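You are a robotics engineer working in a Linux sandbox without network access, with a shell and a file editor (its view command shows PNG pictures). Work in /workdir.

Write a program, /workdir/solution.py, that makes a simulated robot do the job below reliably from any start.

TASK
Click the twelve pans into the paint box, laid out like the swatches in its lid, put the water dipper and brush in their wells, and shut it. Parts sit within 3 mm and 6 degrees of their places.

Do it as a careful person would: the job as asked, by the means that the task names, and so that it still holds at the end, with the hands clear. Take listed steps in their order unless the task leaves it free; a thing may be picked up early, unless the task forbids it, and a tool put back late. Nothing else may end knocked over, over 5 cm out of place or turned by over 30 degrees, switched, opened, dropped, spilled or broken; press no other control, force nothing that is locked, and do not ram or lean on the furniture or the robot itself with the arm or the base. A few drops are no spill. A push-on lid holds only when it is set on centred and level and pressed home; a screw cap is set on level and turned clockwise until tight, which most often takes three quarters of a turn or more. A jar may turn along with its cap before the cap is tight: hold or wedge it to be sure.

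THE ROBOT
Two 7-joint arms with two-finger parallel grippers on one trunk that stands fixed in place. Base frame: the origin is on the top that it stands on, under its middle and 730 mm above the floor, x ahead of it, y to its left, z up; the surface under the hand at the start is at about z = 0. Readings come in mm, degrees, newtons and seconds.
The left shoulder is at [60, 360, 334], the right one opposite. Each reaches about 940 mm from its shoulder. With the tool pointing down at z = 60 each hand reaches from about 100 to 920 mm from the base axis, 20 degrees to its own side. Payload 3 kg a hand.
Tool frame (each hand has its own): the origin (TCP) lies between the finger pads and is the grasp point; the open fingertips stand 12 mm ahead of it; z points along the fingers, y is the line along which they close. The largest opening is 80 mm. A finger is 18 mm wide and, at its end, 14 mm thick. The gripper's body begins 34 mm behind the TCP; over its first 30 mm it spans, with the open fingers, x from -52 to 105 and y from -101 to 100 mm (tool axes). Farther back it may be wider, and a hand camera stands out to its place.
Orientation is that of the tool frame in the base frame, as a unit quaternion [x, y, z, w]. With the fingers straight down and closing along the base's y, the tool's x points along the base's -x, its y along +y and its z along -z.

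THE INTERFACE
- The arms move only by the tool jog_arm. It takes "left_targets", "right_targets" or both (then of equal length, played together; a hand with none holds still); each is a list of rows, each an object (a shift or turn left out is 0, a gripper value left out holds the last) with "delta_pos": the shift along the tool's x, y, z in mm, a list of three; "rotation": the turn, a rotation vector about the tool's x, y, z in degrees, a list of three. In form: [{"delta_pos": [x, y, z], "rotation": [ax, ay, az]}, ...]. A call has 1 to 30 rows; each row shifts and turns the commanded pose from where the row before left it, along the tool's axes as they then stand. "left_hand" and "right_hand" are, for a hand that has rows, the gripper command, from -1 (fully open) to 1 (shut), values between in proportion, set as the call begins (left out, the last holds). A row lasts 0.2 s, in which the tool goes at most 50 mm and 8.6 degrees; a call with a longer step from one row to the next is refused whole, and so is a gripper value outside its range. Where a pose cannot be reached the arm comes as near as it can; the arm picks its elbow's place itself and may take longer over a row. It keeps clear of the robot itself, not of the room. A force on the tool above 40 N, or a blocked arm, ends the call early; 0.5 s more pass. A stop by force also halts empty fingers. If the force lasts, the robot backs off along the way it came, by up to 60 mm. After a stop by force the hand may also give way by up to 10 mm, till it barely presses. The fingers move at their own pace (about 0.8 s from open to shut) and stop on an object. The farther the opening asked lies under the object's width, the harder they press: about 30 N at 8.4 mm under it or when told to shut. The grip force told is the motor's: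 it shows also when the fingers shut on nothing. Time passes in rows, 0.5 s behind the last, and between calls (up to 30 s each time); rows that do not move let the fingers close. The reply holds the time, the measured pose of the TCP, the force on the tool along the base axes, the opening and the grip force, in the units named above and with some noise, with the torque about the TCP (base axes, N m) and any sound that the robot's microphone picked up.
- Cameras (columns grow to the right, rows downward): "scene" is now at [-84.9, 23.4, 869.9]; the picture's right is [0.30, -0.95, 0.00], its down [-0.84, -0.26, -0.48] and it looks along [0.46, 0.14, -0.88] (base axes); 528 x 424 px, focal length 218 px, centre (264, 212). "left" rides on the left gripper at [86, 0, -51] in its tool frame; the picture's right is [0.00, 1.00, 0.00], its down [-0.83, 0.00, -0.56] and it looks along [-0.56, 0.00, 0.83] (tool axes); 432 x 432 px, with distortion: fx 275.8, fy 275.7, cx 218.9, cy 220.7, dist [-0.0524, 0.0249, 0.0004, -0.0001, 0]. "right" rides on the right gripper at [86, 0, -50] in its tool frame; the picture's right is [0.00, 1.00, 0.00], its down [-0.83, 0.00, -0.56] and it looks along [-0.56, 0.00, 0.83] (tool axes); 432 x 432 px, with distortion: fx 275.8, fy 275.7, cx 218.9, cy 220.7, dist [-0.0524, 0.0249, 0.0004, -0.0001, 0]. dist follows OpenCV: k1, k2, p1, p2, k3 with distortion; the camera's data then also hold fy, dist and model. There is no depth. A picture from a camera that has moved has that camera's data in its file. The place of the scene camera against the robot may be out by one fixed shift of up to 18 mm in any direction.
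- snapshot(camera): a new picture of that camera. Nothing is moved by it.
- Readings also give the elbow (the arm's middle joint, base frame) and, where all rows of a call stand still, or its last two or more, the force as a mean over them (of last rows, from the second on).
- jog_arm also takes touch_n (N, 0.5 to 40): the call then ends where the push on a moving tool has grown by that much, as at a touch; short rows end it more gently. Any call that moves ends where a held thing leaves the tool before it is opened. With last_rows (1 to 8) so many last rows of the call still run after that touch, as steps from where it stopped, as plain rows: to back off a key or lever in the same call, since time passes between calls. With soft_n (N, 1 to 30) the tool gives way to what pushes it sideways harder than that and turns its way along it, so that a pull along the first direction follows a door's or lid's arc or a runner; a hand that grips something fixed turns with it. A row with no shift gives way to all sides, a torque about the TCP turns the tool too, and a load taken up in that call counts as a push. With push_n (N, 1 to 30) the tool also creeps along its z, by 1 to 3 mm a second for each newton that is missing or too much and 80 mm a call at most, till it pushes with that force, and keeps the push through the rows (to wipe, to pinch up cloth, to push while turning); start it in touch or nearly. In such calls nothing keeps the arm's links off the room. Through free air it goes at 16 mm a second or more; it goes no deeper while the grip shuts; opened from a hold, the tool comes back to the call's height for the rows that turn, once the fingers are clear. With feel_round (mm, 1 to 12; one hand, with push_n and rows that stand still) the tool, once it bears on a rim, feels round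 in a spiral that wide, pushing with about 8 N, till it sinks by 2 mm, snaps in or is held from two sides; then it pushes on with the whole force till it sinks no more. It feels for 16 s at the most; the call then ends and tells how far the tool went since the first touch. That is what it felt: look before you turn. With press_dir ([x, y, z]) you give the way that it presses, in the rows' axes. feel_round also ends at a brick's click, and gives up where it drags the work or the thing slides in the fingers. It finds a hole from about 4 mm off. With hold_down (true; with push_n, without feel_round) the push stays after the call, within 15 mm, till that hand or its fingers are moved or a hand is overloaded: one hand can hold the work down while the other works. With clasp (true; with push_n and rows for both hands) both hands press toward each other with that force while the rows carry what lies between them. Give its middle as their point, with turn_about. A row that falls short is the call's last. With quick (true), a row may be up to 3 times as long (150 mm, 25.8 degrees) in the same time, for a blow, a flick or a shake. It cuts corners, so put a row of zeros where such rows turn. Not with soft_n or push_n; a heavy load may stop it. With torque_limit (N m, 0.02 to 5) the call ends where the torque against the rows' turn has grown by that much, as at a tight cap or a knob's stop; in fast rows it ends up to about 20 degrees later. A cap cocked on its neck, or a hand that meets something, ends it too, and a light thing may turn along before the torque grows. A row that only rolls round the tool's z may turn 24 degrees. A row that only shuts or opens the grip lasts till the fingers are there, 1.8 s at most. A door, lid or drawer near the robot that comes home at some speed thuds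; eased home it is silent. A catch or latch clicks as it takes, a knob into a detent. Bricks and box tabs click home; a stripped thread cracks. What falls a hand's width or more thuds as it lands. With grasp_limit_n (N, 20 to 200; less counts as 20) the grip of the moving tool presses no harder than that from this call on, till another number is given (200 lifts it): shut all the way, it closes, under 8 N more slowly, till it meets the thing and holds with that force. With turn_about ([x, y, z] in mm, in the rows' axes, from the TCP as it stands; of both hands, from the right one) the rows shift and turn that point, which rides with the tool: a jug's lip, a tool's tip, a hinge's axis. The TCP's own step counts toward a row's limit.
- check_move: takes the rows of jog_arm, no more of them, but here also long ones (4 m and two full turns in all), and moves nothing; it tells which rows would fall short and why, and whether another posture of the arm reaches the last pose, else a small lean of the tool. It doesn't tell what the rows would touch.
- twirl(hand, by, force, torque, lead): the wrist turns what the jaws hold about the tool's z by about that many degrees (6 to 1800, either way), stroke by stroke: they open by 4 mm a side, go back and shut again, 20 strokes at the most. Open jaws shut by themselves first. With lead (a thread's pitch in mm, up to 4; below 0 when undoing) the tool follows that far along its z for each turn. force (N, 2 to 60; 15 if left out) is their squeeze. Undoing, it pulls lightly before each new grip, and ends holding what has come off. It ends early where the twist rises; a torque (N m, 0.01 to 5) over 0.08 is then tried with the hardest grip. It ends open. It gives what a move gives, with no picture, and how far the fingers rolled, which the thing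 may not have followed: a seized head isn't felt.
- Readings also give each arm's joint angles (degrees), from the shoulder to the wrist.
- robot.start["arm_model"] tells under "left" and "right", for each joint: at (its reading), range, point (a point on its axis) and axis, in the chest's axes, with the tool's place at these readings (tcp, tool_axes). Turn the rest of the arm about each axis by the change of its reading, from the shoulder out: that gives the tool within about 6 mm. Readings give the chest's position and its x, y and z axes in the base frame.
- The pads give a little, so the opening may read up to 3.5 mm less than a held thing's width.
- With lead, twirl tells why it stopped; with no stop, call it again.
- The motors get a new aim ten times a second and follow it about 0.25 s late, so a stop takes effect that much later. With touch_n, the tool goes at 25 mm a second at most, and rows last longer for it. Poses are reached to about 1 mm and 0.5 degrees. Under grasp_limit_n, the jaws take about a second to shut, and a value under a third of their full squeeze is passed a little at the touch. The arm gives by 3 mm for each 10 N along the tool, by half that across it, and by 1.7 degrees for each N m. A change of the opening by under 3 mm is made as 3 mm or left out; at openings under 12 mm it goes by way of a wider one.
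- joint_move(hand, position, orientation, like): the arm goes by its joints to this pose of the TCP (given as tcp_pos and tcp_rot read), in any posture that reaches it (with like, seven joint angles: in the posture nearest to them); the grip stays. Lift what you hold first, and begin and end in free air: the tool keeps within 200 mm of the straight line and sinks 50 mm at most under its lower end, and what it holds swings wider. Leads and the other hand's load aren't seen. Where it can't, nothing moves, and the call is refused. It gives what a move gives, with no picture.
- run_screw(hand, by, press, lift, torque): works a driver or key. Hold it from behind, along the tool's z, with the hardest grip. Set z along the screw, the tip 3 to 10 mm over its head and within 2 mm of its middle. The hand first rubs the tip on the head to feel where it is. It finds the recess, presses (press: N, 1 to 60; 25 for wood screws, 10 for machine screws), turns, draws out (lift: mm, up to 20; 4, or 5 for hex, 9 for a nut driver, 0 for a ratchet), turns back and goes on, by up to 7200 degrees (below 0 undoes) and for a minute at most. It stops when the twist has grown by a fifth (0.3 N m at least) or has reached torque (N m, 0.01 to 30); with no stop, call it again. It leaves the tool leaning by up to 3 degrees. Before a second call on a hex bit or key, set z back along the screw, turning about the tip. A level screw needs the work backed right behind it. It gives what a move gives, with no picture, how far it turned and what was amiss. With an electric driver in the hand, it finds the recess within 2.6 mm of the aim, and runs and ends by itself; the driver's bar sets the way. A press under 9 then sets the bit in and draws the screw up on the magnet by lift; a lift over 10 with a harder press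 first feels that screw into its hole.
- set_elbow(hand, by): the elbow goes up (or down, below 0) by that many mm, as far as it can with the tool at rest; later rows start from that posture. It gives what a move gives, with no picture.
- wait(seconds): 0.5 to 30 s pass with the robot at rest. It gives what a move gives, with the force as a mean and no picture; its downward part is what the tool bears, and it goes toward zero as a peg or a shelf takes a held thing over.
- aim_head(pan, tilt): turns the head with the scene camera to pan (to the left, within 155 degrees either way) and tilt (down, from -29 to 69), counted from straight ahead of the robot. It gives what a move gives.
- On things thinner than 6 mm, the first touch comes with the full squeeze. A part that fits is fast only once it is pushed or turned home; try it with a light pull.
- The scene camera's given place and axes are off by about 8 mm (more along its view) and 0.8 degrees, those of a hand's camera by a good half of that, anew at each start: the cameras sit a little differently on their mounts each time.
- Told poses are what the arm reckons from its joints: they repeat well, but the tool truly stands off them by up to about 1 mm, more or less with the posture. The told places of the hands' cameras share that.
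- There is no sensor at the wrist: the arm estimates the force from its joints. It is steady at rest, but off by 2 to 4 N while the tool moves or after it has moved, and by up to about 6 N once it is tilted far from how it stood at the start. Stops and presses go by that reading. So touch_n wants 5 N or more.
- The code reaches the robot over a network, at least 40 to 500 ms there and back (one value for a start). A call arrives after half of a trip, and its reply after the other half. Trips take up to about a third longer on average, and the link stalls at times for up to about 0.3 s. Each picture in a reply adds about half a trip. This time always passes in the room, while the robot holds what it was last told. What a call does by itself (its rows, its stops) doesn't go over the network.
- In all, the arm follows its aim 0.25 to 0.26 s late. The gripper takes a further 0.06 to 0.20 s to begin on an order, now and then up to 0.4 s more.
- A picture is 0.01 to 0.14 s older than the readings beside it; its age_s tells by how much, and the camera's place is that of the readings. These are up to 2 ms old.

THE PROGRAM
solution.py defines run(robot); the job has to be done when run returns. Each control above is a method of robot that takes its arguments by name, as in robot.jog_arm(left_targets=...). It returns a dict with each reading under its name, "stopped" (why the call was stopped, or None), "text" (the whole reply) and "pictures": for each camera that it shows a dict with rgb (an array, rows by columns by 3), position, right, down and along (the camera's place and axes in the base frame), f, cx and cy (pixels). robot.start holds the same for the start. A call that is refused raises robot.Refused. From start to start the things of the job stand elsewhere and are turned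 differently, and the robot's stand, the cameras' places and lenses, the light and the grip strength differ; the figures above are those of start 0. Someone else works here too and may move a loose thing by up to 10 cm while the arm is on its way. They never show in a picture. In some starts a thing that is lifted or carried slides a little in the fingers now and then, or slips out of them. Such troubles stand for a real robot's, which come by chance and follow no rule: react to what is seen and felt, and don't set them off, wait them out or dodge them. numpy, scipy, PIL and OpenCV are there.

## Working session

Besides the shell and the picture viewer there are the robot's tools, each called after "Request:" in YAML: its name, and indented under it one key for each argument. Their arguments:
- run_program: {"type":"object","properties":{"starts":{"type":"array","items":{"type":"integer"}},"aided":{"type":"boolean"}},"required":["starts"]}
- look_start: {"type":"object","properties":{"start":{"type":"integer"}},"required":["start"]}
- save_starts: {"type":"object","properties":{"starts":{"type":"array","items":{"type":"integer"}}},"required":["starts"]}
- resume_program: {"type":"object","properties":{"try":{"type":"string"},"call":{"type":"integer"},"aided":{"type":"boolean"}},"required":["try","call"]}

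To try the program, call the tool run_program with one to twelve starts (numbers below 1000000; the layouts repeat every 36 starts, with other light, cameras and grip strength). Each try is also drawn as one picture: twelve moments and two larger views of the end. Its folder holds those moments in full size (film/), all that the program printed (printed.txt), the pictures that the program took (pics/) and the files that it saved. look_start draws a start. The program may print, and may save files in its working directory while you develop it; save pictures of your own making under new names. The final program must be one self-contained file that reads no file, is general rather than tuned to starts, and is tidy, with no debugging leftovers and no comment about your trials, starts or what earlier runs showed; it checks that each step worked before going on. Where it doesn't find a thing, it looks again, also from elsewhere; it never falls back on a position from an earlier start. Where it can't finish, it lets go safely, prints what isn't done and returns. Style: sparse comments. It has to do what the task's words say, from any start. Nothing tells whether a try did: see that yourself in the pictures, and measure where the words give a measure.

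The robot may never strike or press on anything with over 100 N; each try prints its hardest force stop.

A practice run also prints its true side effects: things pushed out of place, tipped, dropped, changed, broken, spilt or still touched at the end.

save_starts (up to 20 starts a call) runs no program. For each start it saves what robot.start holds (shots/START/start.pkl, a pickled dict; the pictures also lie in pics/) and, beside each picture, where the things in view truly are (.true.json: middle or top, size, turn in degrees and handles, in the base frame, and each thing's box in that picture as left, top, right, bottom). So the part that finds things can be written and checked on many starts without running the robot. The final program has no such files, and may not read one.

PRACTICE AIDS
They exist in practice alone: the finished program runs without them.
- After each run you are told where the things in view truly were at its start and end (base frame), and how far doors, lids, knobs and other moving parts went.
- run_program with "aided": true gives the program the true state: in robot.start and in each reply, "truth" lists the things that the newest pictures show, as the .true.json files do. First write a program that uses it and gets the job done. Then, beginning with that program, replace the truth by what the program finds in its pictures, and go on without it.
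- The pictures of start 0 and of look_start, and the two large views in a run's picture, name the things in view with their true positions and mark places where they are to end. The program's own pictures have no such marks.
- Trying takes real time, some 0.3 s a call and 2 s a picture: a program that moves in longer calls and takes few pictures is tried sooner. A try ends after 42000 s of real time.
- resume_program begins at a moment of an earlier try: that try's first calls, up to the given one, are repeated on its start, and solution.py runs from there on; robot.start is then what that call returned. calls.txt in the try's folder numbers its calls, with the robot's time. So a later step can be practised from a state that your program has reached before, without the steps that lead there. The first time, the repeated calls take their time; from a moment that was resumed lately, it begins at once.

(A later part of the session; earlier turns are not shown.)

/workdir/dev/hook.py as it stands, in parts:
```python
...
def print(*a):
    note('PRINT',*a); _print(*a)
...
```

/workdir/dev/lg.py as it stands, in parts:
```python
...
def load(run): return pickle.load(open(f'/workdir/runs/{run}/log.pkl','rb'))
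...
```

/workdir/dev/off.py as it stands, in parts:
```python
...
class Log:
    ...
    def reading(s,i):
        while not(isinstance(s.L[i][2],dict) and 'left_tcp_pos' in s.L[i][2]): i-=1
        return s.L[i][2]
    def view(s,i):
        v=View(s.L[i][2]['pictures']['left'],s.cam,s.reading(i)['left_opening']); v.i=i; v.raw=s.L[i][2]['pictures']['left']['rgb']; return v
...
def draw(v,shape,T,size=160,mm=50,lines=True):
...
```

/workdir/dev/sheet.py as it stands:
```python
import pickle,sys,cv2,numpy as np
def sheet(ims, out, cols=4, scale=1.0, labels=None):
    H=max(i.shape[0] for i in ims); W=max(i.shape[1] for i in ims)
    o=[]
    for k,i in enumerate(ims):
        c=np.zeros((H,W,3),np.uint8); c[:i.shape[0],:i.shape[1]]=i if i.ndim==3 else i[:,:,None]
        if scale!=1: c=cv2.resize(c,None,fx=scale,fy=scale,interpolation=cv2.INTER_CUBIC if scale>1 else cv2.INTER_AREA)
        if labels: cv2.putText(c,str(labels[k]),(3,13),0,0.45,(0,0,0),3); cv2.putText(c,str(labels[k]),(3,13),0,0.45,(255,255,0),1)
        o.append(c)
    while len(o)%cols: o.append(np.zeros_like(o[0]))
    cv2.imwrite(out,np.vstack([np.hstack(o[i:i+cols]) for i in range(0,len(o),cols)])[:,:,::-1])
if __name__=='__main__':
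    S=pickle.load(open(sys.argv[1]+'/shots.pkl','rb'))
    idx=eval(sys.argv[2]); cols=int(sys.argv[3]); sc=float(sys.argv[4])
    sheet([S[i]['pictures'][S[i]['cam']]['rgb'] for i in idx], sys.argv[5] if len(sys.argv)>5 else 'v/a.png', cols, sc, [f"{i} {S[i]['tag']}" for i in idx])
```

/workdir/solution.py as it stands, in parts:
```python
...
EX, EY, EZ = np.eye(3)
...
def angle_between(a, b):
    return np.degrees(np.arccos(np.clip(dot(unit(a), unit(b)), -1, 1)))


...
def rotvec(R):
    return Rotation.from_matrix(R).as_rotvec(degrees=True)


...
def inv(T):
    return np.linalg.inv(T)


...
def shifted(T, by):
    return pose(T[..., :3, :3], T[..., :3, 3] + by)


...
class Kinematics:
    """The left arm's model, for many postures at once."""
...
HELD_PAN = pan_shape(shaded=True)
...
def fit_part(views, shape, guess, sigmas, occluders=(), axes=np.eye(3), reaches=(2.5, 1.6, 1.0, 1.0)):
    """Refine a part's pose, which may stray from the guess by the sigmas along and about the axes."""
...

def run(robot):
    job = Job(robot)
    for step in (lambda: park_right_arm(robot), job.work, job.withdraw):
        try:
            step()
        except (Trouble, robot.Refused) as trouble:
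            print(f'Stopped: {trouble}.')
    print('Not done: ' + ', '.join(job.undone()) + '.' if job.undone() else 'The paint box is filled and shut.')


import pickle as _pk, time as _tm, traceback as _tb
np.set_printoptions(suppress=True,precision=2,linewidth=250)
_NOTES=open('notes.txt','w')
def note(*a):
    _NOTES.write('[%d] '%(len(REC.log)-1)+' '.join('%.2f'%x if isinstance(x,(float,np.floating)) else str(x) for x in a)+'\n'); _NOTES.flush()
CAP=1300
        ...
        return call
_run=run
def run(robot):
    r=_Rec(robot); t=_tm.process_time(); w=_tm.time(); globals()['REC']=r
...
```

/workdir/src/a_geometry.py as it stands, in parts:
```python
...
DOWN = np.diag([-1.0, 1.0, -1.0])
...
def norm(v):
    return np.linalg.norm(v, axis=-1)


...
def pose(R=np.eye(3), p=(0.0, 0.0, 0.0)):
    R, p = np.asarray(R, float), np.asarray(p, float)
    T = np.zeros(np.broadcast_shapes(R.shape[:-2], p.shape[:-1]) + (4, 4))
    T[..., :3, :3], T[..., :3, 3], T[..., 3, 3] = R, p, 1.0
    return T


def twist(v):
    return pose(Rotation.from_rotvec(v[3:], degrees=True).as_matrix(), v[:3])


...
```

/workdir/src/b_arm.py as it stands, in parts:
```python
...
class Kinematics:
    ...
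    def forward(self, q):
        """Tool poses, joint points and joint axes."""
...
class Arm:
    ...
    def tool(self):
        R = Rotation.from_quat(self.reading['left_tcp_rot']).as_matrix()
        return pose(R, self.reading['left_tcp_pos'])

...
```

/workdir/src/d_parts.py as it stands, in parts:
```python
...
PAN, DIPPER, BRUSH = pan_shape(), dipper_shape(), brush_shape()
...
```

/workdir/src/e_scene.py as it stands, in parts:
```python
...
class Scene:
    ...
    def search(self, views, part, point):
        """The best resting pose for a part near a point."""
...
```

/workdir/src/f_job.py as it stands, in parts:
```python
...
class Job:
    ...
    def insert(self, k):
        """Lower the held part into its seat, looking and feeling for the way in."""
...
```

```bash
cd /workdir; grep -v -E "press|place |track|heard" runs/011_start1/notes.txt | cut -c1-200; echo; grep -v -E "press|place |track|heard" runs/011_start2/notes.txt | cut -c1-200
```

```text
[25] box [446.95 100.52  21.83  -0.26  -0.05 179.78] 0.69
[45] box [ 449.78  100.25   21.83   -0.04   -0.19 -179.88] corr [ 2.98  1.01  1.06  0.14 -0.02 -0.25] [0.8  0.87 0.81 0.96 0.96 0.7 ] board [450.  10.   8.   0.   0.   0.]
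[52] STOW pan 11 0.00 [403.59 242.44   6.43] 4 t 72.70
[54] grasp direct [  0.   0.  12. 180.  -0.   0.] cost 0.00 lean 0.01 [  9.8   9.7   7.2 161.4  -7.5   9.  -55.9]
[57]   hover [ 0.02 -0.36 -0.16  0.02  0.03  0.04] 0.81 [403.94 242.51   6.27]
[60]   gripped 29.30 30.00 [ 0.13  0.11 -0.01]
[67]   held [  0.12   0.   -11.93   0.08   0.15 179.98] slide [-0.1   0.1  -0.05] [ 0.01 -0.36 -0.08] [53.73  0.31]
[73]   above [-0.19  0.02  0.26] [-0.02  0.14  0.06]
[74]   touch [-0.6  -0.17  1.16] [-0.6 -0.6 -0.3]
[80]   top 1.46 
[88]   seated 11 [ 0.11 -0.05  0.    0.24 -0.61 -0.22] [69.17  0.69]
[93] STOW pan 0 0.00 [269.98  61.97  14.22] 4 t 119.80
[95] grasp direct [  0.   0.  12. 180.  -0.   0.] cost 0.00 lean 0.00 [ 51.7   7.9   2.6 161.7  -2.3  10.1   8.7]
[98]   hover [-0.02 -0.17 -0.1  -0.    0.01 -0.09] 0.87 [270.12  62.06  14.11]
[101]   gripped 29.30 30.00 [-0.08 -0.25 -0.17]
[108]   held [ -0.01   0.   -11.69   0.38  -0.03 179.84] slide [-0.16  0.03 -0.03] [-0.04 -0.03  0.23] [52.71  0.41]
[109]   above [0.05 0.12 0.01] [-0.18 -0.03 -0.12]
[110]   touch [0.04 0.21 1.41] [-0.3 -0.9  1.1]
[116]   top 1.78 
[125]   seated 0 [-0.14  0.09  0.15  0.2   1.46 -0.01] [71.43  0.52]
[128] STOW pan 7 0.00 [575.36 183.94  11.25] 4 t 156.90
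[130] grasp FETCH [  0.24   2.34   9.17 168.    -0.    -0.  ] cost 36.58 lean 10.46 [  9.2  27.5   7.4 126.7  15.8  27.2  14.6]
[133]   hover [-0.12 -0.09  0.07 -0.07  0.01 -0.07] 0.93 [575.46 184.07  11.27]
[136]   gripped 30.40 32.05 [ 0.47 -0.77  0.06]
[139] set down [660.   145.    17.96] lean -3.00 tilt 12.44
[149] STOW pan 7 0.00 [661.25 144.82  15.85] 2 t 182.30
[151] grasp direct [  0.   0.  12. 180.  -0.   0.] cost 0.00 lean 0.00 [ 19.6  37.4   0.1 106.2   0.1  36.6  21.5]
[154]   hover [ 0.04  0.03 -1.09  0.01 -0.02  0.04] 0.95 [661.21 144.79  14.76]
[157]   gripped 29.30 30.00 [ 0.42 -0.43 -0.34]
[164]   held [ -0.33   0.   -11.84  -0.34  -0.16 179.9 ] slide [ 0.48 -0.04  0.12] [ 0.01  0.12 -0.15] [50.35  0.3 ]
[165]   above [ 0.13 -0.13  0.41] [0.04 0.08 0.03]
[166]   touch [0.12 0.16 1.91] [-0.3 -0.1  0.4]
[172]   top 1.91 
[180]   seated 7 [-0.1   0.02  0.14 -0.12  0.72 -0.31] [61.53  0.59]
[183] STOW pan 5 0.00 [554.02 249.03   6.27] 6 t 217.40
[185] grasp direct [  0.   0.  12. 180.  -0.   0.] cost 0.00 lean 0.00 [ 12.9  23.2  -0.2 135.2   0.1  21.6 -16.9]
[188]   hover [ 0.06 -0.28  0.38 -0.02 -0.01 -0.14] 0.90 [554.1  249.3    6.65]
[191]   gripped 29.30 30.00 [ 0.65 -0.48  0.07]
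[198]   held [ -0.58   0.   -12.05   0.01  -0.03 179.85] slide [-0.19  0.19 -0.05] [-0.01 -0.06  0.05] [52.2   0.13]
[204]   above [-0.17 -0.12 -0.45] [-0.16 -0.3  -0.03]
[205]   touch [-0.49  0.08  1.45] [-0.1 -0.5  2.2]
[211]   top 1.68 
[219]   seated 5 [ 0.26  0.02 -0.03  0.12 -0.66 -0.01] [76.06  0.74]
[224] STOW pan 1 0.00 [208.1   64.84  14.36] 4 t 263.10
[226] grasp direct [  0.   0.  12. 180.  -0.   0.] cost 0.00 lean 0.01 [ 50.7   4.8  10.9 167.4  -6.2   8.  -52.2]
[229]   hover [ 0.01 -0.12 -0.09  0.   -0.1  -0.09] 0.94 [208.21  64.79  14.26]
[232]   gripped 29.30 30.00 [ 0.26 -0.28 -0.45]
[239]   held [ -0.11   0.   -11.64   0.07  -0.15 179.85] slide [-0.03  0.04  0.  ] [-0. -0.  0.] [-21.46   0.08]
[239] PRINT Trying again: the pan has slid in the fingers.
[244] set down [240.    25.    15.01] lean -3.00 tilt 2.96
[256] STOW pan 1 0.00 [239.7   24.93  16.06] 2 t 298.10
[258] grasp direct [  0.   0.  12.   0. 180.   0.] cost 0.00 lean 0.00 [ 51.9   9.2   8.4 158.8  -5.9  12.    5.9]
[261]   hover [-0.05  0.18 -1.35  0.01  0.   -0.03] 0.91 [239.83  25.07  14.71]
[264]   gripped 29.30 30.00 [ 0.31 -0.4  -0.12]
[271]   held [ -0.28   0.   -11.89   0.11   0.06  -0.04] slide [0.23 0.06 0.06] [ 0.01  0.05 -0.09] [50.19  0.36]
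[277]   above [ 0.42 -0.23  0.04] [ 0.09 -0.07 -0.01]
[278]   touch [0.22 0.36 1.54] [-0.6 -0.9 -0.4]
[284]   top 1.76 
[293]   seated 1 [ 0.06  0.08 -0.13  0.41 -0.42  0.02] [82.08  0.79]
[298] STOW pan 3 0.00 [680.97  74.22  14.03] 5 t 341.60
[300] grasp direct [  0.   0.  12. 180.  -0.   0.] cost 0.00 lean 0.00 [ 22.5  44.    2.4  94.2  -2.2  41.9 -24.3]
[303]   hover [-0.01 -0.21  0.29  0.   -0.04 -0.  ] 0.93 [681.14  74.35  14.33]
[306]   gripped 29.30 30.00 [-0.37  0.54 -0.54]
[313]   held [  0.5    0.   -11.58   0.05  -0.4  179.93] slide [-0.24  0.04 -0.04] [ 0.03 -0.14 -0.24] [51.37  0.41]
[316]   above [ 0.23 -0.01  0.13] [-0.01  0.08 -0.15]
[317]   touch [-0.17  0.18  0.93] [-0.7  0.1  0.3]
[323]   top 1.58 
[331]   seated 3 [ 0.04  0.06 -0.04  0.28 -0.26 -0.08] [70.22  0.71]
[334] STOW pan 9 0.00 [659.72 225.7    5.9 ] 3 t 380.50
[336] grasp direct [  0.   0.  12. 180.  -0.   0.] cost 0.00 lean 0.00 [ 11.1  35.5   1.5 111.9  -1.4  32.6  -4.2]
[339]   hover [-0.05 -0.04  0.68 -0.01 -0.02  0.01] 0.93 [659.77 225.72   6.58]
[342]   gripped 29.30 30.00 [ 0.33 -0.32 -0.07]
[349]   held [  -0.26    0.    -12.22   -0.06    0.19 -179.98] slide [ 0.16 -0.04  0.05] [ 0.02  0.23 -0.14] [50.74  0.3 ]
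[352]   above [-0.07  0.07  0.74] [-0.09  0.01  0.13]
[353]   touch [0.02 0.17 3.94] [-0.5 -0.1 -0.8]
[354]   touch [0.52 0.26 1.43] [-0.5  0.1 -0.5]
[360]   top 1.78 
[368]   seated 9 [ 0.03 -0.01  0.04  0.05  0.61 -0.24] [55.79  0.49]
[371] STOW pan 8 0.00 [760.92  96.17  14.01] 5 t 419.40
[375] grasp direct [  0.   0.  12. 180.  -0.   0.] cost 0.00 lean 0.01 [ 18.4  55.6   3.1  72.5  -3.2  51.7 -65.1]
[378]   hover [-0.1  -0.19  0.35  0.   -0.05 -0.02] 0.89 [761.11  96.08  14.36]
[381]   gripped 29.30 30.00 [ 0.18 -0.59 -0.34]
[388]   held [ -0.6    0.   -11.74   0.23   0.38 179.79] slide [-0.24  0.02 -0.04] [ 0.01  0.16 -0.09] [51.95  0.41]
[392]   above [-0.01  0.2   0.01] [0.18 0.03 0.16]
[393]   touch [ 0.09 -0.11  1.41] [ 0.3  0.5 -0.1]
[399]   top 1.72 
[407]   seated 8 [ 0.1   0.02 -0.11 -0.01 -0.46  0.15] [73.62  0.74]
[410] STOW pan 10 0.00 [766.88 161.18  14.02] 5 t 464.20
[412] grasp direct [  0.   0.  12.   0. 180.   0.] cost 0.00 lean 0.00 [16.9 52.5 -1.5 78.1  1.4 49.3 56.3]
[415]   hover [ 0.01 -0.06  0.69 -0.    0.01 -0.06] 0.92 [766.94 161.14  14.71]
[418]   gripped 29.30 30.00 [-0.21 -0.47  0.08]
[425]   held [  0.46   0.   -12.39   0.04   0.12  -0.1 ] slide [0.74 0.03 0.15] [-0.    0.02  0.01] [1.06 0.27]
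[425] PRINT Trying again: the pan has slid in the fingers.
[428] set down [240.    55.    15.02] lean 3.00 tilt 3.12
[440] STOW pan 10 0.00 [239.73  54.83  15.81] 2 t 497.10
[442] grasp direct [  0.   0.  12.   0. 180.   0.] cost 0.00 lean 0.00 [ 57.    6.6   2.2 163.5  -0.7   9.9  30.1]
[445]   hover [-0.04  0.06 -1.25  0.    0.03  0.02] 0.92 [239.72  54.91  14.57]
[448]   gripped 29.30 30.00 [ 0.3   0.25 -0.3 ]
[455]   held [ -0.04   0.   -11.44   0.11   0.06  -0.05] slide [0.28 0.   0.07] [ 0.03  0.28 -0.22] [51.95  0.39]
[458]   above [-0.08 -0.14  0.21] [ 0.07 -0.07 -0.12]
[459]   touch [ 0.12 -0.04  1.51] [ 0.  -1.3 -1.3]
[465]   top 1.58 
[473]   seated 10 [ 0.01  0.01 -0.1   0.22 -0.86  0.08] [77.18  0.77]
[478] STOW pan 6 0.00 [115.19 101.03  14.23] 7 t 535.80
[480] grasp FETCH [   1.81   -0.     11.76   -0.   -165.     -0.  ] cost 32.61 lean 15.00 [  60.5   17.1  -11.9  156.1 -122.5  -21.3 -163.8]
[483]   hover [ 0.13  0.05  0.03  0.01  0.   -0.08] 0.91 [115.28 101.13  14.26]
[486]   gripped 29.30 30.00 [-0.18  0.15 -0.27]
[488]    REFUSED joint_move it found no way there; nothing moved
[489]    REFUSED joint_move it found no way there; nothing moved
[490]    REFUSED joint_move it found no way there; nothing moved
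[494] set down [240.    55.    14.52] lean 15.00 tilt 0.08
[504] STOW pan 6 0.00 [240.7   55.32  14.37] 2 t 569.50
[506] grasp direct [  0.   0.  12.   0. 180.   0.] cost 0.00 lean 0.00 [ 60.1   7.   -0.6 163.3   0.1   9.7  59.2]
[509]   hover [-0.   -0.   -0.02 -0.   -0.    0.03] 0.65 [240.7   55.32  14.36]
[509] PRINT Trying again: the pan does not lie as it did.
[514] STOW pan 4 0.00 [64.18 57.48 12.3 ] 6 t 579.00
[518] grasp FETCH [   4.1    -4.46   10.05 -153.04   37.35   51.43] cost 43.99 lean 24.55 [ 104.5    4.6  -12.2  163.8  145.3   14.4 -190.2]
[521]   hover [-0.01  0.    0.03 -0.01  0.01  0.08] 0.77 [64.17 57.47 12.33]
[524]   gripped 34.20 36.49 [ 0.16 -0.05 -0.  ]
[527] set down [240.   55.   19.6] lean -21.00 tilt 18.25
[537] STOW pan 4 0.00 [244.49  54.23  14.41] 2 t 612.80
[541] grasp direct [  0.   0.  12. 180.  -0.   0.] cost 0.00 lean 0.00 [ 50.7   7.3   7.  162.6  -5.5  10.4 -87.7]
[544]   hover [-0.03  0.01  0.41  0.    0.01  0.04] 0.91 [244.46  54.23  14.82]
[547]   gripped 29.30 30.00 [ 0.16 -0.34 -0.74]
[554]   held [   0.05    0.    -11.48    0.06    0.17 -179.83] slide [1.26 0.39 0.24] [-0.01 -0.71  0.12] [42.3   0.29]
[554] PRINT Trying again: the pan has slid in the fingers.
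[558] set down [240.    25.    15.02] lean -3.00 tilt 3.04
[570] STOW pan 4 0.00 [239.76  25.15  15.62] 2 t 648.40
[572] grasp direct [  0.   0.  12. 180.  -0.   0.] cost 0.00 lean 0.00 [ 65.6   9.1  -3.2 158.8   3.   12.2  59.8]
[575]   hover [ 0.02 -0.16 -0.8  -0.   -0.03 -0.01] 0.94 [239.74  25.31  14.83]
[578]   gripped 29.30 30.00 [-0.23  0.34 -0.14]
[585]   held [  0.59   0.   -11.97  -0.31   0.18 179.74] slide [0.43 0.06 0.08] [ 0.   -0.01 -0.02] [34.53  0.25]
[591]   above [-0.08  0.16 -0.3 ] [-0.17  0.15 -0.06]
[592]   touch [-0.18  0.15  1.9 ] [-0.3 -0.7 -1.5]
[598]   top 1.81 
[606]   seated 4 [-0.02  0.04 -0.19 -0.09 -0.76 -0.  ] [81.54  0.8 ]
[611] STOW pan 6 0.00 [187.8  108.18  14.14] 5 t 691.30
[615] grasp direct [  0.   0.  12.   0. 180.   0.] cost 0.00 lean 0.01 [ 14.4  26.5  61.6 153.2 118.4 -26.5 -46. ]
[618]   hover [ 0.05  0.15 -0.   -0.03  0.09 -0.09] 0.91 [187.84 108.34  14.14]
[621]   gripped 29.30 30.00 [-0.16 -0.23 -0.01]
[622] PRINT Trying again: no way to carry a pan to its well.
[624]    REFUSED joint_move it found no way there; nothing moved
[625]    REFUSED joint_move it found no way there; nothing moved
[626]    REFUSED joint_move it found no way there; nothing moved
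[627]    REFUSED joint_move it found no way there; nothing moved
[628]    REFUSED joint_move it found no way there; nothing moved
[629]    REFUSED joint_move it found no way there; nothing moved
[630]    REFUSED joint_move it found no way there; nothing moved
[631]    REFUSED joint_move it found no way there; nothing moved
[632]    REFUSED joint_move it found no way there; nothing moved
[633]    REFUSED joint_move it found no way there; nothing moved
[634]    REFUSED joint_move it found no way there; nothing moved
[635]    REFUSED joint_move it found no way there; nothing moved
[638] PRINT Not done: 2 pan not in place, 1 dipper not in place, 1 brush not in place, lid not shut.
[638] PRINT cpu 46 s, wall 716 s, 639 calls, 80 pictures

[25] box [572.83 200.99  27.39  -3.77   0.14  -5.68] 0.95
[45] box [574.24 199.3   19.36  -3.97  -0.15  -5.92] corr [-0.29  1.25  7.75 -0.27  0.16  0.23] [0.82 0.68 0.87 0.95 0.82 0.86] board [550.  10.   8.   0.   0.   0.]
[51] STOW pan 7 0.00 [720.21 178.25  12.68] 4 t 84.20
[53] grasp FETCH [  -0.54    3.73    8.67  114.93 -114.93   22.86] cost 33.41 lean 12.78 [   6.3   40.8    8.6  106.1    1.    22.2 -105.9]
[56]   hover [-0.1   0.22  0.28 -0.07  0.1   0.22] 0.92 [720.19 178.17  13.04]
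[59]   gripped 18.40 19.00 [0.41 0.19 0.35]
[64] set down [610.   -35.    14.94] lean 21.00 tilt 1.64
[74] STOW pan 7 0.00 [609.91 -34.92  15.91] 2 t 113.50
[76] grasp direct [  0.   0.  12. 180.  -0.   0.] cost 0.00 lean 0.00 [35.1 42.7  0.7 96.4 -0.9 40.9  6. ]
[79]   hover [ 0.08 -0.25 -1.17 -0.01 -0.02 -0.11] 0.83 [609.97 -34.66  14.74]
[82]   gripped 29.20 30.00 [-0.12  0.26  0.34]
[89]   held [  0.49   0.   -12.26   0.17   0.2  179.82] slide [0.45 0.   0.1 ] [ 0.01  0.46 -0.1 ] [53.78  0.39]
[93]   above [ 0.05 -0.09  0.05] [0.31 0.02 0.15]
[94]   touch [ 0.14 -0.02  1.65] [-0.2  0.4  0.5]
[100]   top 1.54 
[109]   seated 7 [ 0.34 -0.07  0.03  0.4  -0.52 -0.65] [50.64  0.46]
[112] STOW pan 11 0.00 [426.61 239.97   6.79] 3 t 160.80
[116] grasp direct [  0.   0.  12. 180.  -0.   0.] cost 0.00 lean 0.00 [  9.3  11.7   7.1 157.5  -6.8  11.  -71.4]
[119]   hover [ 0.06 -0.04 -0.29  0.02 -0.06 -0.01] 0.84 [426.65 240.02   6.5 ]
[122]   gripped 29.20 30.00 [ 0.11  0.15 -0.16]
[129]   held [ -0.05   0.   -11.7    0.36   0.05 179.94] slide [0.19 0.06 0.04] [ 0.01  0.5  -0.07] [52.76  0.35]
[131]   above [0.17 0.07 0.07] [-0.18  0.12  0.18]
[132]   touch [-0.23 -0.06  1.25] [-0.1  0.2  1.5]
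[138]   top 1.44 
[147]   seated 11 [ 0.15 -0.08 -0.07 -0.08  0.19 -0.09] [49.18  0.44]
[150] STOW pan 3 0.00 [690.8   87.72  13.73] 6 t 209.20
[152] grasp direct [  0.   0.  12.   0. 180.   0.] cost 0.00 lean 0.01 [24.2 44.4 -1.  93.4  0.8 42.1 58. ]
[155]   hover [0.1  0.2  0.31 0.01 0.03 0.08] 0.74 [690.76  87.94  14.04]
[158]   gripped 29.20 30.00 [ 0.09 -0.06 -0.01]
[165]   held [  0.07   0.   -12.06  -0.06   0.17   0.28] slide [-0.09  0.2  -0.04] [-0.03  0.28  0.28] [54.38  0.45]
[169]   above [ 0.19 -0.12 -0.19] [-0.06  0.05  0.12]
[170]   touch [-0.22 -0.08  1.  ] [-0.6 -0.1  1.1]
[176]   top 1.48 
[185]   seated 3 [ 0.24  0.05  0.03  0.22 -0.5  -0.38] [52.87  0.49]
[190] STOW pan 5 0.00 [711.2  307.15   6.5 ] 4 t 257.90
[194] grasp FETCH [   4.12   -0.88   10.16  -16.47 -156.73   -3.28] cost 35.48 lean 22.50 [ 2.6 56.7  0.6 69.4  4.1 76.   9.7]
[197]   hover [0.09 0.07 0.12 0.01 0.02 0.05] 0.81 [711.26 307.25   6.62]
[200]   gripped 29.20 33.29 [-0.25  0.06  0.15]
[205] set down [520.    25.    14.81] lean 21.00 tilt 1.53
[215] STOW pan 5 0.00 [519.16  25.31  16.06] 2 t 288.70
[217] grasp direct [  0.   0.  12.   0. 180.   0.] cost 0.00 lean 0.00 [ 35.2  28.4   0.8 122.9  -0.8  28.5   6.9]
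[220]   hover [-0.15 -0.02 -1.66  0.    0.1  -0.02] 0.90 [519.02  25.36  14.4 ]
[223]   gripped 29.20 30.00 [-0.23  0.13  0.24]
[230]   held [  0.13   0.   -12.1    0.     0.1   -0.13] slide [0.51 0.32 0.1 ] [ 0.01  0.38 -0.06] [54.04  0.45]
[232]   above [0.11 0.01 0.52] [-0.07  0.09  0.21]
[233]   touch [-0.1   0.08  1.61] [-0.8  0.7  1.2]
[239]   top 1.46 
[247]   seated 5 [ 0.21  0.01 -0.03  0.18 -0.79 -0.18] [61.15  0.59]
[250] STOW pan 0 0.00 [611.85  52.74  13.64] 8 t 333.10
[252] grasp direct [  0.   0.  12. 180.  -0.   0.] cost 0.00 lean 0.00 [  26.8   36.6    2.4  108.    -2.6   35.4 -106.2]
[255]   hover [ 0.07 -0.22  0.5   0.01 -0.03  0.09] 0.89 [612.05  52.63  14.14]
[258]   gripped 29.20 30.00 [0.69 0.28 0.39]
[265]   held [   0.45    0.    -12.16    0.02    0.14 -179.99] slide [ 0.05  0.07 -0.01] [-0.04  0.04  0.23] [51.03  0.41]
[271]   above [ 0.41  0.16 -0.65] [0.02 0.25 0.16]
[272]   touch [0.32 0.3  1.25] [-0.7  0.1  1.3]
[278]   top 1.49 
[286]   seated 0 [-0.02 -0.06  0.04  0.06  0.41 -0.07] [74.08  0.65]
[291] STOW pan 6 0.00 [283.91 145.8   13.99] 4 t 386.30
[293] grasp direct [  0.   0.  12. 180.  -0.   0.] cost 0.00 lean 0.00 [  8.3  24.7  46.  144.4 134.  -25.1 105.7]
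[296]   hover [ 0.09 -0.25  0.48  0.   -0.01 -0.07] 0.88 [284.05 145.57  14.46]
[299]   gripped 29.20 30.00 [0.33 0.2  0.1 ]
[302]    REFUSED joint_move it found no way there; nothing moved
[303]    REFUSED joint_move it found no way there; nothing moved
[303] PRINT Trying again: no way to carry a pan to its well.
[305]    REFUSED joint_move it found no way there; nothing moved
[306]    REFUSED joint_move it found no way there; nothing moved
[307]    REFUSED joint_move it found no way there; nothing moved
[308]    REFUSED joint_move it found no way there; nothing moved
[309]    REFUSED joint_move it found no way there; nothing moved
[310]    REFUSED joint_move it found no way there; nothing moved
[311]    REFUSED joint_move it found no way there; nothing moved
[312]    REFUSED joint_move it found no way there; nothing moved
[313]    REFUSED joint_move it found no way there; nothing moved
[314]    REFUSED joint_move it found no way there; nothing moved
[315]    REFUSED joint_move it found no way there; nothing moved
[316]    REFUSED joint_move it found no way there; nothing moved
[319]    call jog_arm ['left hand out of reach, approached as far as the arm can: row 4 (row 4: joint 5, 6 at its end (1 is at the shoulder); short by 12.0 mm and 0.0 degrees)']
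[319] PRINT Not done: 7 pan not in place, 1 dipper not in place, 1 brush not in place, lid not shut.
[319] PRINT cpu 29 s, wall 407 s, 320 calls, 43 pictures
```

```bash
cd /workdir && cat >> dev/off.py <<'E'
def open_run(run):
    notes=open(f'/workdir/runs/{run}/notes.txt').read().split('\n')
    m=[re.search(r'box \[(.*?)\] corr \[(.*?)\].*board \[(.*?)\]',l) for l in notes]; m=[x for x in m if x][0]
    g=Log(run,np.array(m[2].split(),float)); g.box=twist(np.array(m[1].split(),float)); g.board=twist(np.array(m[3].split(),float)); g.notes=notes
    return g
E
cat > dev/held.py <<'E'
import sys; sys.path.insert(0,'/workdir/dev')
from off import *
ims=[];labs=[]
for a in sys.argv[1:]:
  run,ids=a.split(':'); g=open_run(run)
  for l in g.notes:
    m=re.match(r'\[(\d+)\]   held \[(.*?)\]',l)
    if m and m[1] in ids.split(','):
        i=int(m[1]); held=pose(DOWN)@twist(np.array(m[2].split(),float)); v=g.view(i); sh=BRUSH if v.opening<15 else PAN if v.opening<31 else DIPPER
        ims+=[draw(v,sh,v.tool@held,500,200 if sh is BRUSH else 60)]; labs+=[i]
sheet(ims,'v/a.png',min(len(ims),4),1,labs)
E
python3 dev/held.py 011_start1:239,425,554,585
cat > /tmp/t12.py <<'E'
import sys; sys.path.insert(0,'/workdir/dev')
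from off import *
for run in ('011_start1','011_start2'):
    g=open_run(run); M=g.arm.model; R=[]
    for i,(n,kw,out) in enumerate(g.L):
        if n=='joint_move':
            q0=np.array(g.reading(i-1)['left_joint angles']); q1=np.array(kw['like'])
            P=M.forward(np.linspace(q0,q1,40))[0][:,:3,3]; d=P[-1]-P[0]
            t=np.clip((P-P[0])@d/(d@d),0,1); dev=norm(P-P[0]-t[:,None]*d).max(); sink=min(P[0,2],P[-1,2])-P[:,2].min()
            if isinstance(out,str): print(i,'REF',q0,q1,'dev %.0f sink %.0f'%(dev,sink),P[0],P[-1])
            else: R.append((dev,sink,np.abs(np.array(out['left_joint angles'])-q1).max(),out['t']-g.reading(i-1)['t'],np.abs(q1-q0).max(),i))
    R=np.array(R); print(R.max(0)); print(R[np.argsort(-R[:,2])[:5]])
E
python3 /tmp/t12.py
```

```text
488 REF [  60.9   16.9  -12.4  156.1 -123.   -21.5 -163.2] [ 64.7    9.14  -3.68 154.51 -13.25  30.22 -16.74] dev 44 sink 8 [127.05 106.44  65.37] [240.    53.3   65.96]
489 REF [  60.9   16.9  -12.4  156.1 -123.   -21.5 -163.2] [ 56.78   9.53   2.51 153.53  -1.13  31.95   0.33] dev 45 sink 7 [127.05 106.44  65.37] [240.85  53.53  65.96]
490 REF [  60.9   16.9  -12.4  156.1 -123.   -21.5 -163.2] [ 50.13   9.21   7.48 154.49  11.39  30.2   17.09] dev 47 sink 5 [127.05 106.44  65.37] [241.47  54.15  65.96]
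624 REF [  8.1  25.   67.3 151.9 125.8 -28.7 -54.1] [ 60.05   6.8   -0.54 161.53   0.16  14.67  -0.66] dev 40 sink 4 [188.58 107.99  86.57] [240.3   54.48  67.27]
625 REF [  8.1  25.   67.3 151.9 125.8 -28.7 -54.1] [ 56.91   6.78   2.73 161.73   4.76  14.15  24.97] dev 37 sink 4 [188.58 107.99  86.57] [240.52  54.7   67.27]
626 REF [  8.1  25.   67.3 151.9 125.8 -28.7 -54.1] [ 59.67   6.78  -0.7  161.73  -6.    14.14 -25.2 ] dev 43 sink 3 [188.58 107.99  86.57] [240.    54.4   67.27]
627 REF [  8.1  25.   67.3 151.9 125.8 -28.7 -54.1] [ 43.6    6.92  15.4  163.26   6.61  10.19 -97.63] dev 37 sink 0 [188.58 107.99  86.57] [240.6   55.34  67.24]
628 REF [  8.1  25.   67.3 151.9 125.8 -28.7 -54.1] [  42.2     7.     16.14  162.41    2.83   12.46 -124.54] dev 40 sink 0 [188.58 107.99  86.57] [240.69  55.    67.24]
629 REF [  8.1  25.   67.3 151.9 125.8 -28.7 -54.1] [ 50.89   6.79   8.6  162.35   7.24  12.57  52.34] dev 36 sink 2 [188.58 107.99  86.57] [240.6   55.    67.27]
630 REF [  8.1  25.   67.3 151.9 125.8 -28.7 -54.1] [  45.17    6.97   13.08  161.76   -0.65   14.09 -151.2 ] dev 42 sink 0 [188.58 107.99  86.57] [240.6   54.66  67.24]
631 REF [  8.1  25.   67.3 151.9 125.8 -28.7 -54.1] [ 62.08   6.74  -3.43 162.29 -10.26  12.61 -51.31] dev 45 sink 3 [188.58 107.99  86.57] [239.7   54.48  67.27]
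632 REF [  8.1  25.   67.3 151.9 125.8 -28.7 -54.1] [ 44.79   6.91  14.48 164.17   6.68   7.73 -67.48] dev 36 sink 0 [188.58 107.99  86.57] [240.34  55.6   67.24]
633 REF [  8.1  25.   67.3 151.9 125.8 -28.7 -54.1] [  49.8     6.9     8.54  161.5    -4.38   14.72 -177.45] dev 44 sink 0 [188.58 107.99  86.57] [240.34  54.4   67.24]
634 REF [  8.1  25.   67.3 151.9 125.8 -28.7 -54.1] [ 51.65   6.82   8.11 164.85   5.48   5.83 -35.78] dev 36 sink 1 [188.58 107.99  86.57] [240.    55.69  67.24]
635 REF [  8.1  25.   67.3 151.9 125.8 -28.7 -54.1] [ 60.56   6.72  -2.8  163.02 -14.82  10.48 -77.66] dev 48 sink 1 [188.58 107.99  86.57] [239.48  54.7   67.27]
[146.06  36.68  11.15  13.1  218.29 613.  ]
[[ 24.17   0.    11.15   3.7  124.09 532.  ]
 [ 22.7    0.     6.74   3.1   96.04 565.  ]
 [ 13.7    0.     6.58   1.5   20.41  23.  ]
 [ 11.78   6.97   6.5    2.6   81.55 539.  ]
 [ 17.17   0.     5.6    1.8   29.19   5.  ]]
302 REF [ 11.5  22.   41.3 142.9 143.1 -24.8  95.8] [   7.6    16.38   10.75  144.4     1.4    18.54 -169.29] dev 58 sink 5 [283.86 145.56  75.49] [497.55 204.51  75.  ]
303 REF [ 11.5  22.   41.3 142.9 143.1 -24.8  95.8] [ 16.33  16.07   3.15 144.26   9.34  19.04   4.65] dev 53 sink 6 [283.86 145.56  75.49] [497.1  204.81  75.  ]
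305 REF [  5.7  19.9  46.2 142.5 147.8 -27.4  90.2] [ 39.28   6.72  -1.45 161.79   2.31  14.48   5.58] dev 77 sink 0 [283.67 146.24  95.21] [340.26 144.85  66.96]
306 REF [  5.7  19.9  46.2 142.5 147.8 -27.4  90.2] [ 44.8    6.42  -0.1  162.34   3.15  14.17  11.63] dev 90 sink 0 [283.67 146.24  95.21] [310.26 114.85  66.96]
307 REF [  5.7  19.9  46.2 142.5 147.8 -27.4  90.2] [ 36.3    6.69   1.74 162.07   6.95  13.7   31.24] dev 74 sink 0 [283.67 146.24  95.21] [340.31 145.    66.96]
308 REF [  5.7  19.9  46.2 142.5 147.8 -27.4  90.2] [ 48.56   6.43  -3.98 162.36  -1.45  14.12 -13.99] dev 93 sink 0 [283.67 146.24  95.21] [310.15 114.74  66.96]
309 REF [  5.7  19.9  46.2 142.5 147.8 -27.4  90.2] [ 43.01   6.73  -5.27 161.9   -2.12  14.18 -20.17] dev 80 sink 0 [283.67 146.24  95.21] [340.15 144.74  66.96]
310 REF [  5.7  19.9  46.2 142.5 147.8 -27.4  90.2] [ 41.95   6.39   3.04 162.71   7.85  13.15  37.3 ] dev 87 sink 0 [283.67 146.24  95.21] [310.31 115.    66.96]
311 REF [  5.7  19.9  46.2 142.5 147.8 -27.4  90.2] [ 47.83   6.4   -3.94 162.73  -7.65  13.08 -38.61] dev 98 sink 0 [283.67 146.24  95.21] [310.   114.69  66.96]
312 REF [  5.7  19.9  46.2 142.5 147.8 -27.4  90.2] [ 42.05   6.69  -5.02 162.36  -8.14  12.91 -44.98] dev 85 sink 0 [283.67 146.24  95.21] [340.   144.69  66.96]
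313 REF [  5.7  19.9  46.2 142.5 147.8 -27.4  90.2] [ 29.84   6.71   8.06 162.75   8.96  11.89  59.06] dev 72 sink 0 [283.67 146.24  95.21] [340.26 145.15  66.96]
314 REF [  5.7  19.9  46.2 142.5 147.8 -27.4  90.2] [ 35.23   6.43   9.61 163.45   9.47  11.14  65.49] dev 87 sink 0 [283.67 146.24  95.21] [310.26 115.15  66.96]
315 REF [  5.7  19.9  46.2 142.5 147.8 -27.4  90.2] [ 46.34   6.39  -3.35 163.34 -13.21  11.24 -64.01] dev 103 sink 0 [283.67 146.24  95.21] [309.85 114.74  66.96]
316 REF [  5.7  19.9  46.2 142.5 147.8 -27.4  90.2] [ 40.32   6.68  -4.19 163.03 -13.31  10.92 -70.77] dev 89 sink 0 [283.67 146.24  95.21] [339.85 144.74  66.96]
[123.2   58.2    5.51  17.5  171.26 292.  ]
[[ 17.13   0.     5.51   2.1   29.01   5.  ]
 [ 13.66   0.     4.38   2.2   20.39  23.  ]
 [ 26.11  10.77   3.25   4.9  171.26 288.  ]
 [ 29.26  14.31   2.56   4.3  129.79  29.  ]
 [ 10.49  10.18   2.22   2.6   68.69 114.  ]]
```

View /workdir/v/a.png

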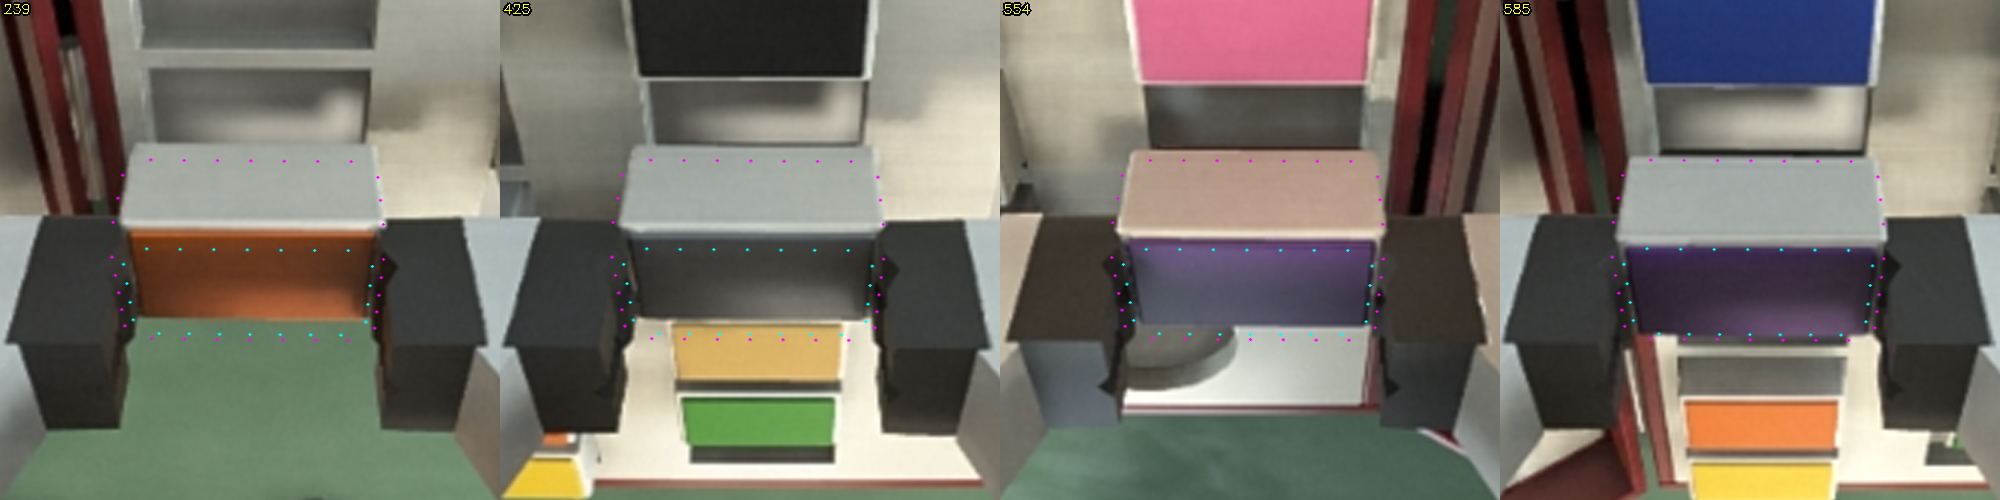

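```bash
cd /workdir && cat > /tmp/t13.py <<'E'
import sys; sys.path.insert(0,'/workdir/dev')
from off import *
g=open_run('011_start1')
for l in g.notes:
    m=re.match(r'\[(\d+)\]   held \[(.*?)\]',l)
    if m:
        i=int(m[1]); held=pose(DOWN)@twist(np.array(m[2].split(),float)); v=g.view(i); ax=v.tool[:3,:3]
        F=[fit_part([v],HELD_PAN,v.tool@shifted(held,z*EZ),(0.15,0.6,1.5,0.3,0.8,1),axes=ax,reaches=(1.6,1,1)) for z in np.arange(0,6,1.5)]
        b=max(F,key=lambda f:f.evidence); fr=fit_part([v],HELD_PAN,b.pose,(4,.6,4,1,10,2),axes=ax)
        print(i,np.array([f.evidence for f in F]),(inv(v.tool)@b.pose-held)[:3,3],'free',(inv(v.tool)@fr.pose-held)[:3,3],rotvec((inv(v.tool)@fr.pose@inv(held))[:3,:3]))
E
python3 /tmp/t13.py; sed -n 297,304p runs/011_start2/calls.txt | cut -c1-200
python3 - <<'E'
import re
s=open('/workdir/solution.py').read()
s=s.replace("_run=run\n",'''def run(robot):
    import pickle
    st=pickle.load(open('/workdir/shots/2/start.pkl','rb')) if 'arm_model' not in robot.start else robot.start
    M=Kinematics(st)
    r=robot.wait(seconds=.5); q0=np.array(r['left_joint angles']); print(q0,r['left_opening'])
    q1=np.array([16.33,16.07,3.15,144.26,9.34,19.04,4.65])
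    def jm(q):
        T=M.forward(q[None])[0][0]
        try:
            r=robot.joint_move(hand='left',position=T[:3,3].tolist(),orientation=Rotation.from_matrix(T[:3,:3]).as_quat().tolist(),like=q.tolist()); print('ok',q,r['left_joint angles'],T[:3,3],round(angle_between(T[:3,2],-EZ))); return True
        except robot.Refused as e: print('ref',q,T[:3,3],round(angle_between(T[:3,2],-EZ)),str(e)[:60]); return False
    if not jm(q1):
        for a in np.linspace(0,1,9)[1:]: jm(q0+a*(q1-q0))
_run=run
''')
open('/workdir/solution.py','w').write(s)
E
```

```text
67 [ 53.87  53.59   0.96 -19.26] [ 0.03  0.13 -0.24] free [ 1.24  0.22 -1.09] [ 0.04 -0.74 -0.2 ]
108 [50.42 50.44 10.48 10.84] [-0.01  0.02 -0.14] free [-0.21  0.06 -0.04] [-0.17 -0.19  0.31]
164 [ 50.76  50.77   8.97 -14.45] [-0.02 -0.03  0.54] free [-0.26 -0.03  0.71] [ 0.05  0.18 -0.22]
198 [ 52.17  51.85  -1.55 -13.53] [ 0.01  0.21 -0.32] free [ 0.53  0.49 -0.76] [ 0.03 -0.69  0.02]
239 [-21.35  46.77  46.83  46.92] [-0.03  0.04  2.72] free [-0.84  0.04  3.24] [-0.15 -0.5   0.3 ]
271 [50.3  50.31 14.14 13.83] [-0.02  0.06  0.25] free [-0.31  0.12  0.44] [ 0.03  0.02 -0.21]
313 [51.15 10.26  9.12 11.43] [-0.01  0.03 -0.25] free [-0.68  0.1   0.19] [ 0.1  -0.49 -0.44]
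349 [50.83 50.83  8.17  8.61] [-0.02 -0.04  0.19] free [-0.3  -0.05  0.38] [ 0.05  0.28 -0.27]
388 [51.82 13.13 13.15 12.34] [-0.01  0.01 -0.24] free [-0.25  0.04 -0.07] [ 0.02  0.23 -0.17]
425 [53.71 55.74 55.81 55.37] [-0.03  0.12  2.37] free [-1.2   0.11  3.28] [-0.04  0.38  0.22]
455 [ 52.12  52.16   6.01 -11.58] [-0.01  0.02  0.29] free [0.15 0.04 0.17] [ 0.07  0.55 -0.39]
554 [ 50.73  50.69  50.7  -22.32] [0.01 0.21 1.59] free [0.29 0.44 1.46] [-0.07  0.99  0.19]
585 [38.66 38.67  1.85  5.19] [-0.    0.05  0.52] free [ 3.21  0.05 -2.44] [ 0.01 -2.32 -0.13]
297 395.9 s jog_arm
298 397.6 s jog_arm
299 399.1 s jog_arm
300 400.6 s jog_arm
301 401.6 s jog_arm
302 403.1 s jog_arm
303 410.6 s jog_arm
304 411.9 s jog_arm
```

Request:
resume_program:
  try: "011_start2"
  call: 301

```text
start 2: the program ran to its end; ended at 414 s after 10 calls; force stops 0; side effects: pan teal is still touched; picture: runs/012_start2/film.png
truly, at the start (base frame, mm): paint box middle [574.0, 199.0, 12.0], turned -6.0 degrees; water dipper middle [293.0, -14.0, 17.0], turned 149.0 degrees; watercolor brush middle [862.0, -39.0, 14.0], turned 28.0 degrees; yellow paint pan middle [612.0, 53.0, 15.0], turned -137.0 degrees; orange paint pan middle [244.0, 278.0, 7.0], turned -160.0 degrees; red paint pan middle [240.0, 50.0, 15.0], turned -37.0 degrees; pink paint pan middle [691.0, 88.0, 15.0], turned -145.0 degrees; purple paint pan middle [174.0, 153.0, 15.0], turned 63.0 degrees; blue paint pan middle [712.0, 307.0, 7.0], turned -160.0 degrees; teal paint pan middle [284.0, 146.0, 15.0], turned -169.0 degrees; green paint pan middle [720.0, 179.0, 13.0], turned 154.0 degrees; beige paint pan middle [851.0, 236.0, 7.0], turned -77.0 degrees; brown paint pan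 middle [762.0, 90.0, 15.0], turned -71.0 degrees; gray paint pan middle [897.0, 93.0, 15.0], turned -119.0 degrees; black paint pan middle [427.0, 240.0, 7.0], turned 86.0 degrees; paint box lid middle [588.0, 335.0, 34.0], turned to 150.0 degrees (shut 0.0, open 150.0)
truly, at the end (base frame, mm): paint box middle [576.0, 199.0, 12.0], turned -6.0 degrees; water dipper middle [293.0, -14.0, 17.0], turned 149.0 degrees; watercolor brush middle [862.0, -39.0, 14.0], turned 28.0 degrees; yellow paint pan middle [503.0, 251.0, 18.0], turned 174.0 degrees; orange paint pan middle [244.0, 278.0, 7.0], turned -160.0 degrees; red paint pan middle [240.0, 50.0, 15.0], turned -37.0 degrees; pink paint pan middle [573.0, 244.0, 18.0], turned 174.0 degrees; purple paint pan middle [174.0, 153.0, 15.0], turned 63.0 degrees; blue paint pan middle [620.0, 239.0, 18.0], turned 174.0 degrees; green paint pan middle [521.0, 199.0, 21.0], turned 173.0 degrees; beige paint pan middle [851.0, 236.0, 7.0], turned -77.0 degrees; brown paint pan middle [762.0, 90.0, 15.0], turned -71.0 degrees; gray paint pan middle [897.0, 93.0, 15.0], turned -119.0 degrees; black paint pan middle [615.0, 190.0, 22.0], turned 174.0 degrees; paint box lid middle [589.0, 335.0, 34.0], turned to 150.0 degrees (shut 0.0, open 150.0); green project board middle [550.0, 10.0, 4.0], turned 180.0 degrees
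truly, parts that move: paint box lid turns from 0 (shut) to 150 (open) degrees: 150 at the start, 141.9 to 150 on the way, 150 at the end
[ 11.5  22.   41.3 142.9 143.1 -24.8  95.8] 29.2
ref [ 16.33  16.07   3.15 144.26   9.34  19.04   4.65] [497.1  204.82  75.01] 4 it found no way there; nothing moved
ok [ 12.1   21.26  36.53 143.07 126.38 -19.32  84.41] [11.9, 21.3, 36.8, 143.1, 125.9, -19.5, 84.7] [348.4  150.49  69.42] 8
ok [ 12.71  20.52  31.76 143.24 109.66 -13.84  73.01] [12.9, 20.4, 31.5, 143.5, 109.1, -13.6, 73.6] [403.16 150.7   70.06] 14
ok [ 13.31  19.78  26.99 143.41  92.94  -8.36  61.62] [14.2, 19.6, 26.1, 143.6, 92.3, -8.1, 62.4] [445.97 148.52  74.1 ] 18
ok [ 13.91  19.04  22.22 143.58  76.22  -2.88  50.23] [13.7, 19.0, 22.4, 143.7, 75.0, -2.9, 51.4] [476.09 146.9   78.57] 20
ok [ 14.52  18.29  17.46 143.75  59.5    2.6   38.83] [13.4, 18.4, 18.5, 143.8, 59.3, 2.2, 38.9] [494.15 149.05  81.3 ] 19
ok [ 15.12  17.55  12.69 143.92  42.78   8.08  27.44] [14.4, 17.6, 13.3, 143.9, 42.7, 8.0, 27.7] [501.92 157.98  81.29] 16
ok [ 15.73  16.81   7.92 144.09  26.06  13.56  16.04] [15.4, 16.9, 8.3, 144.1, 26.6, 13.4, 15.8] [501.92 176.09  78.74] 11
ok [ 16.33  16.07   3.15 144.26   9.34  19.04   4.65] [16.5, 16.1, 3.0, 144.2, 9.9, 19.1, 4.3] [497.1  204.82  75.01] 4
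cpu 0 s, wall 13 s, 11 calls, 0 pictures
```

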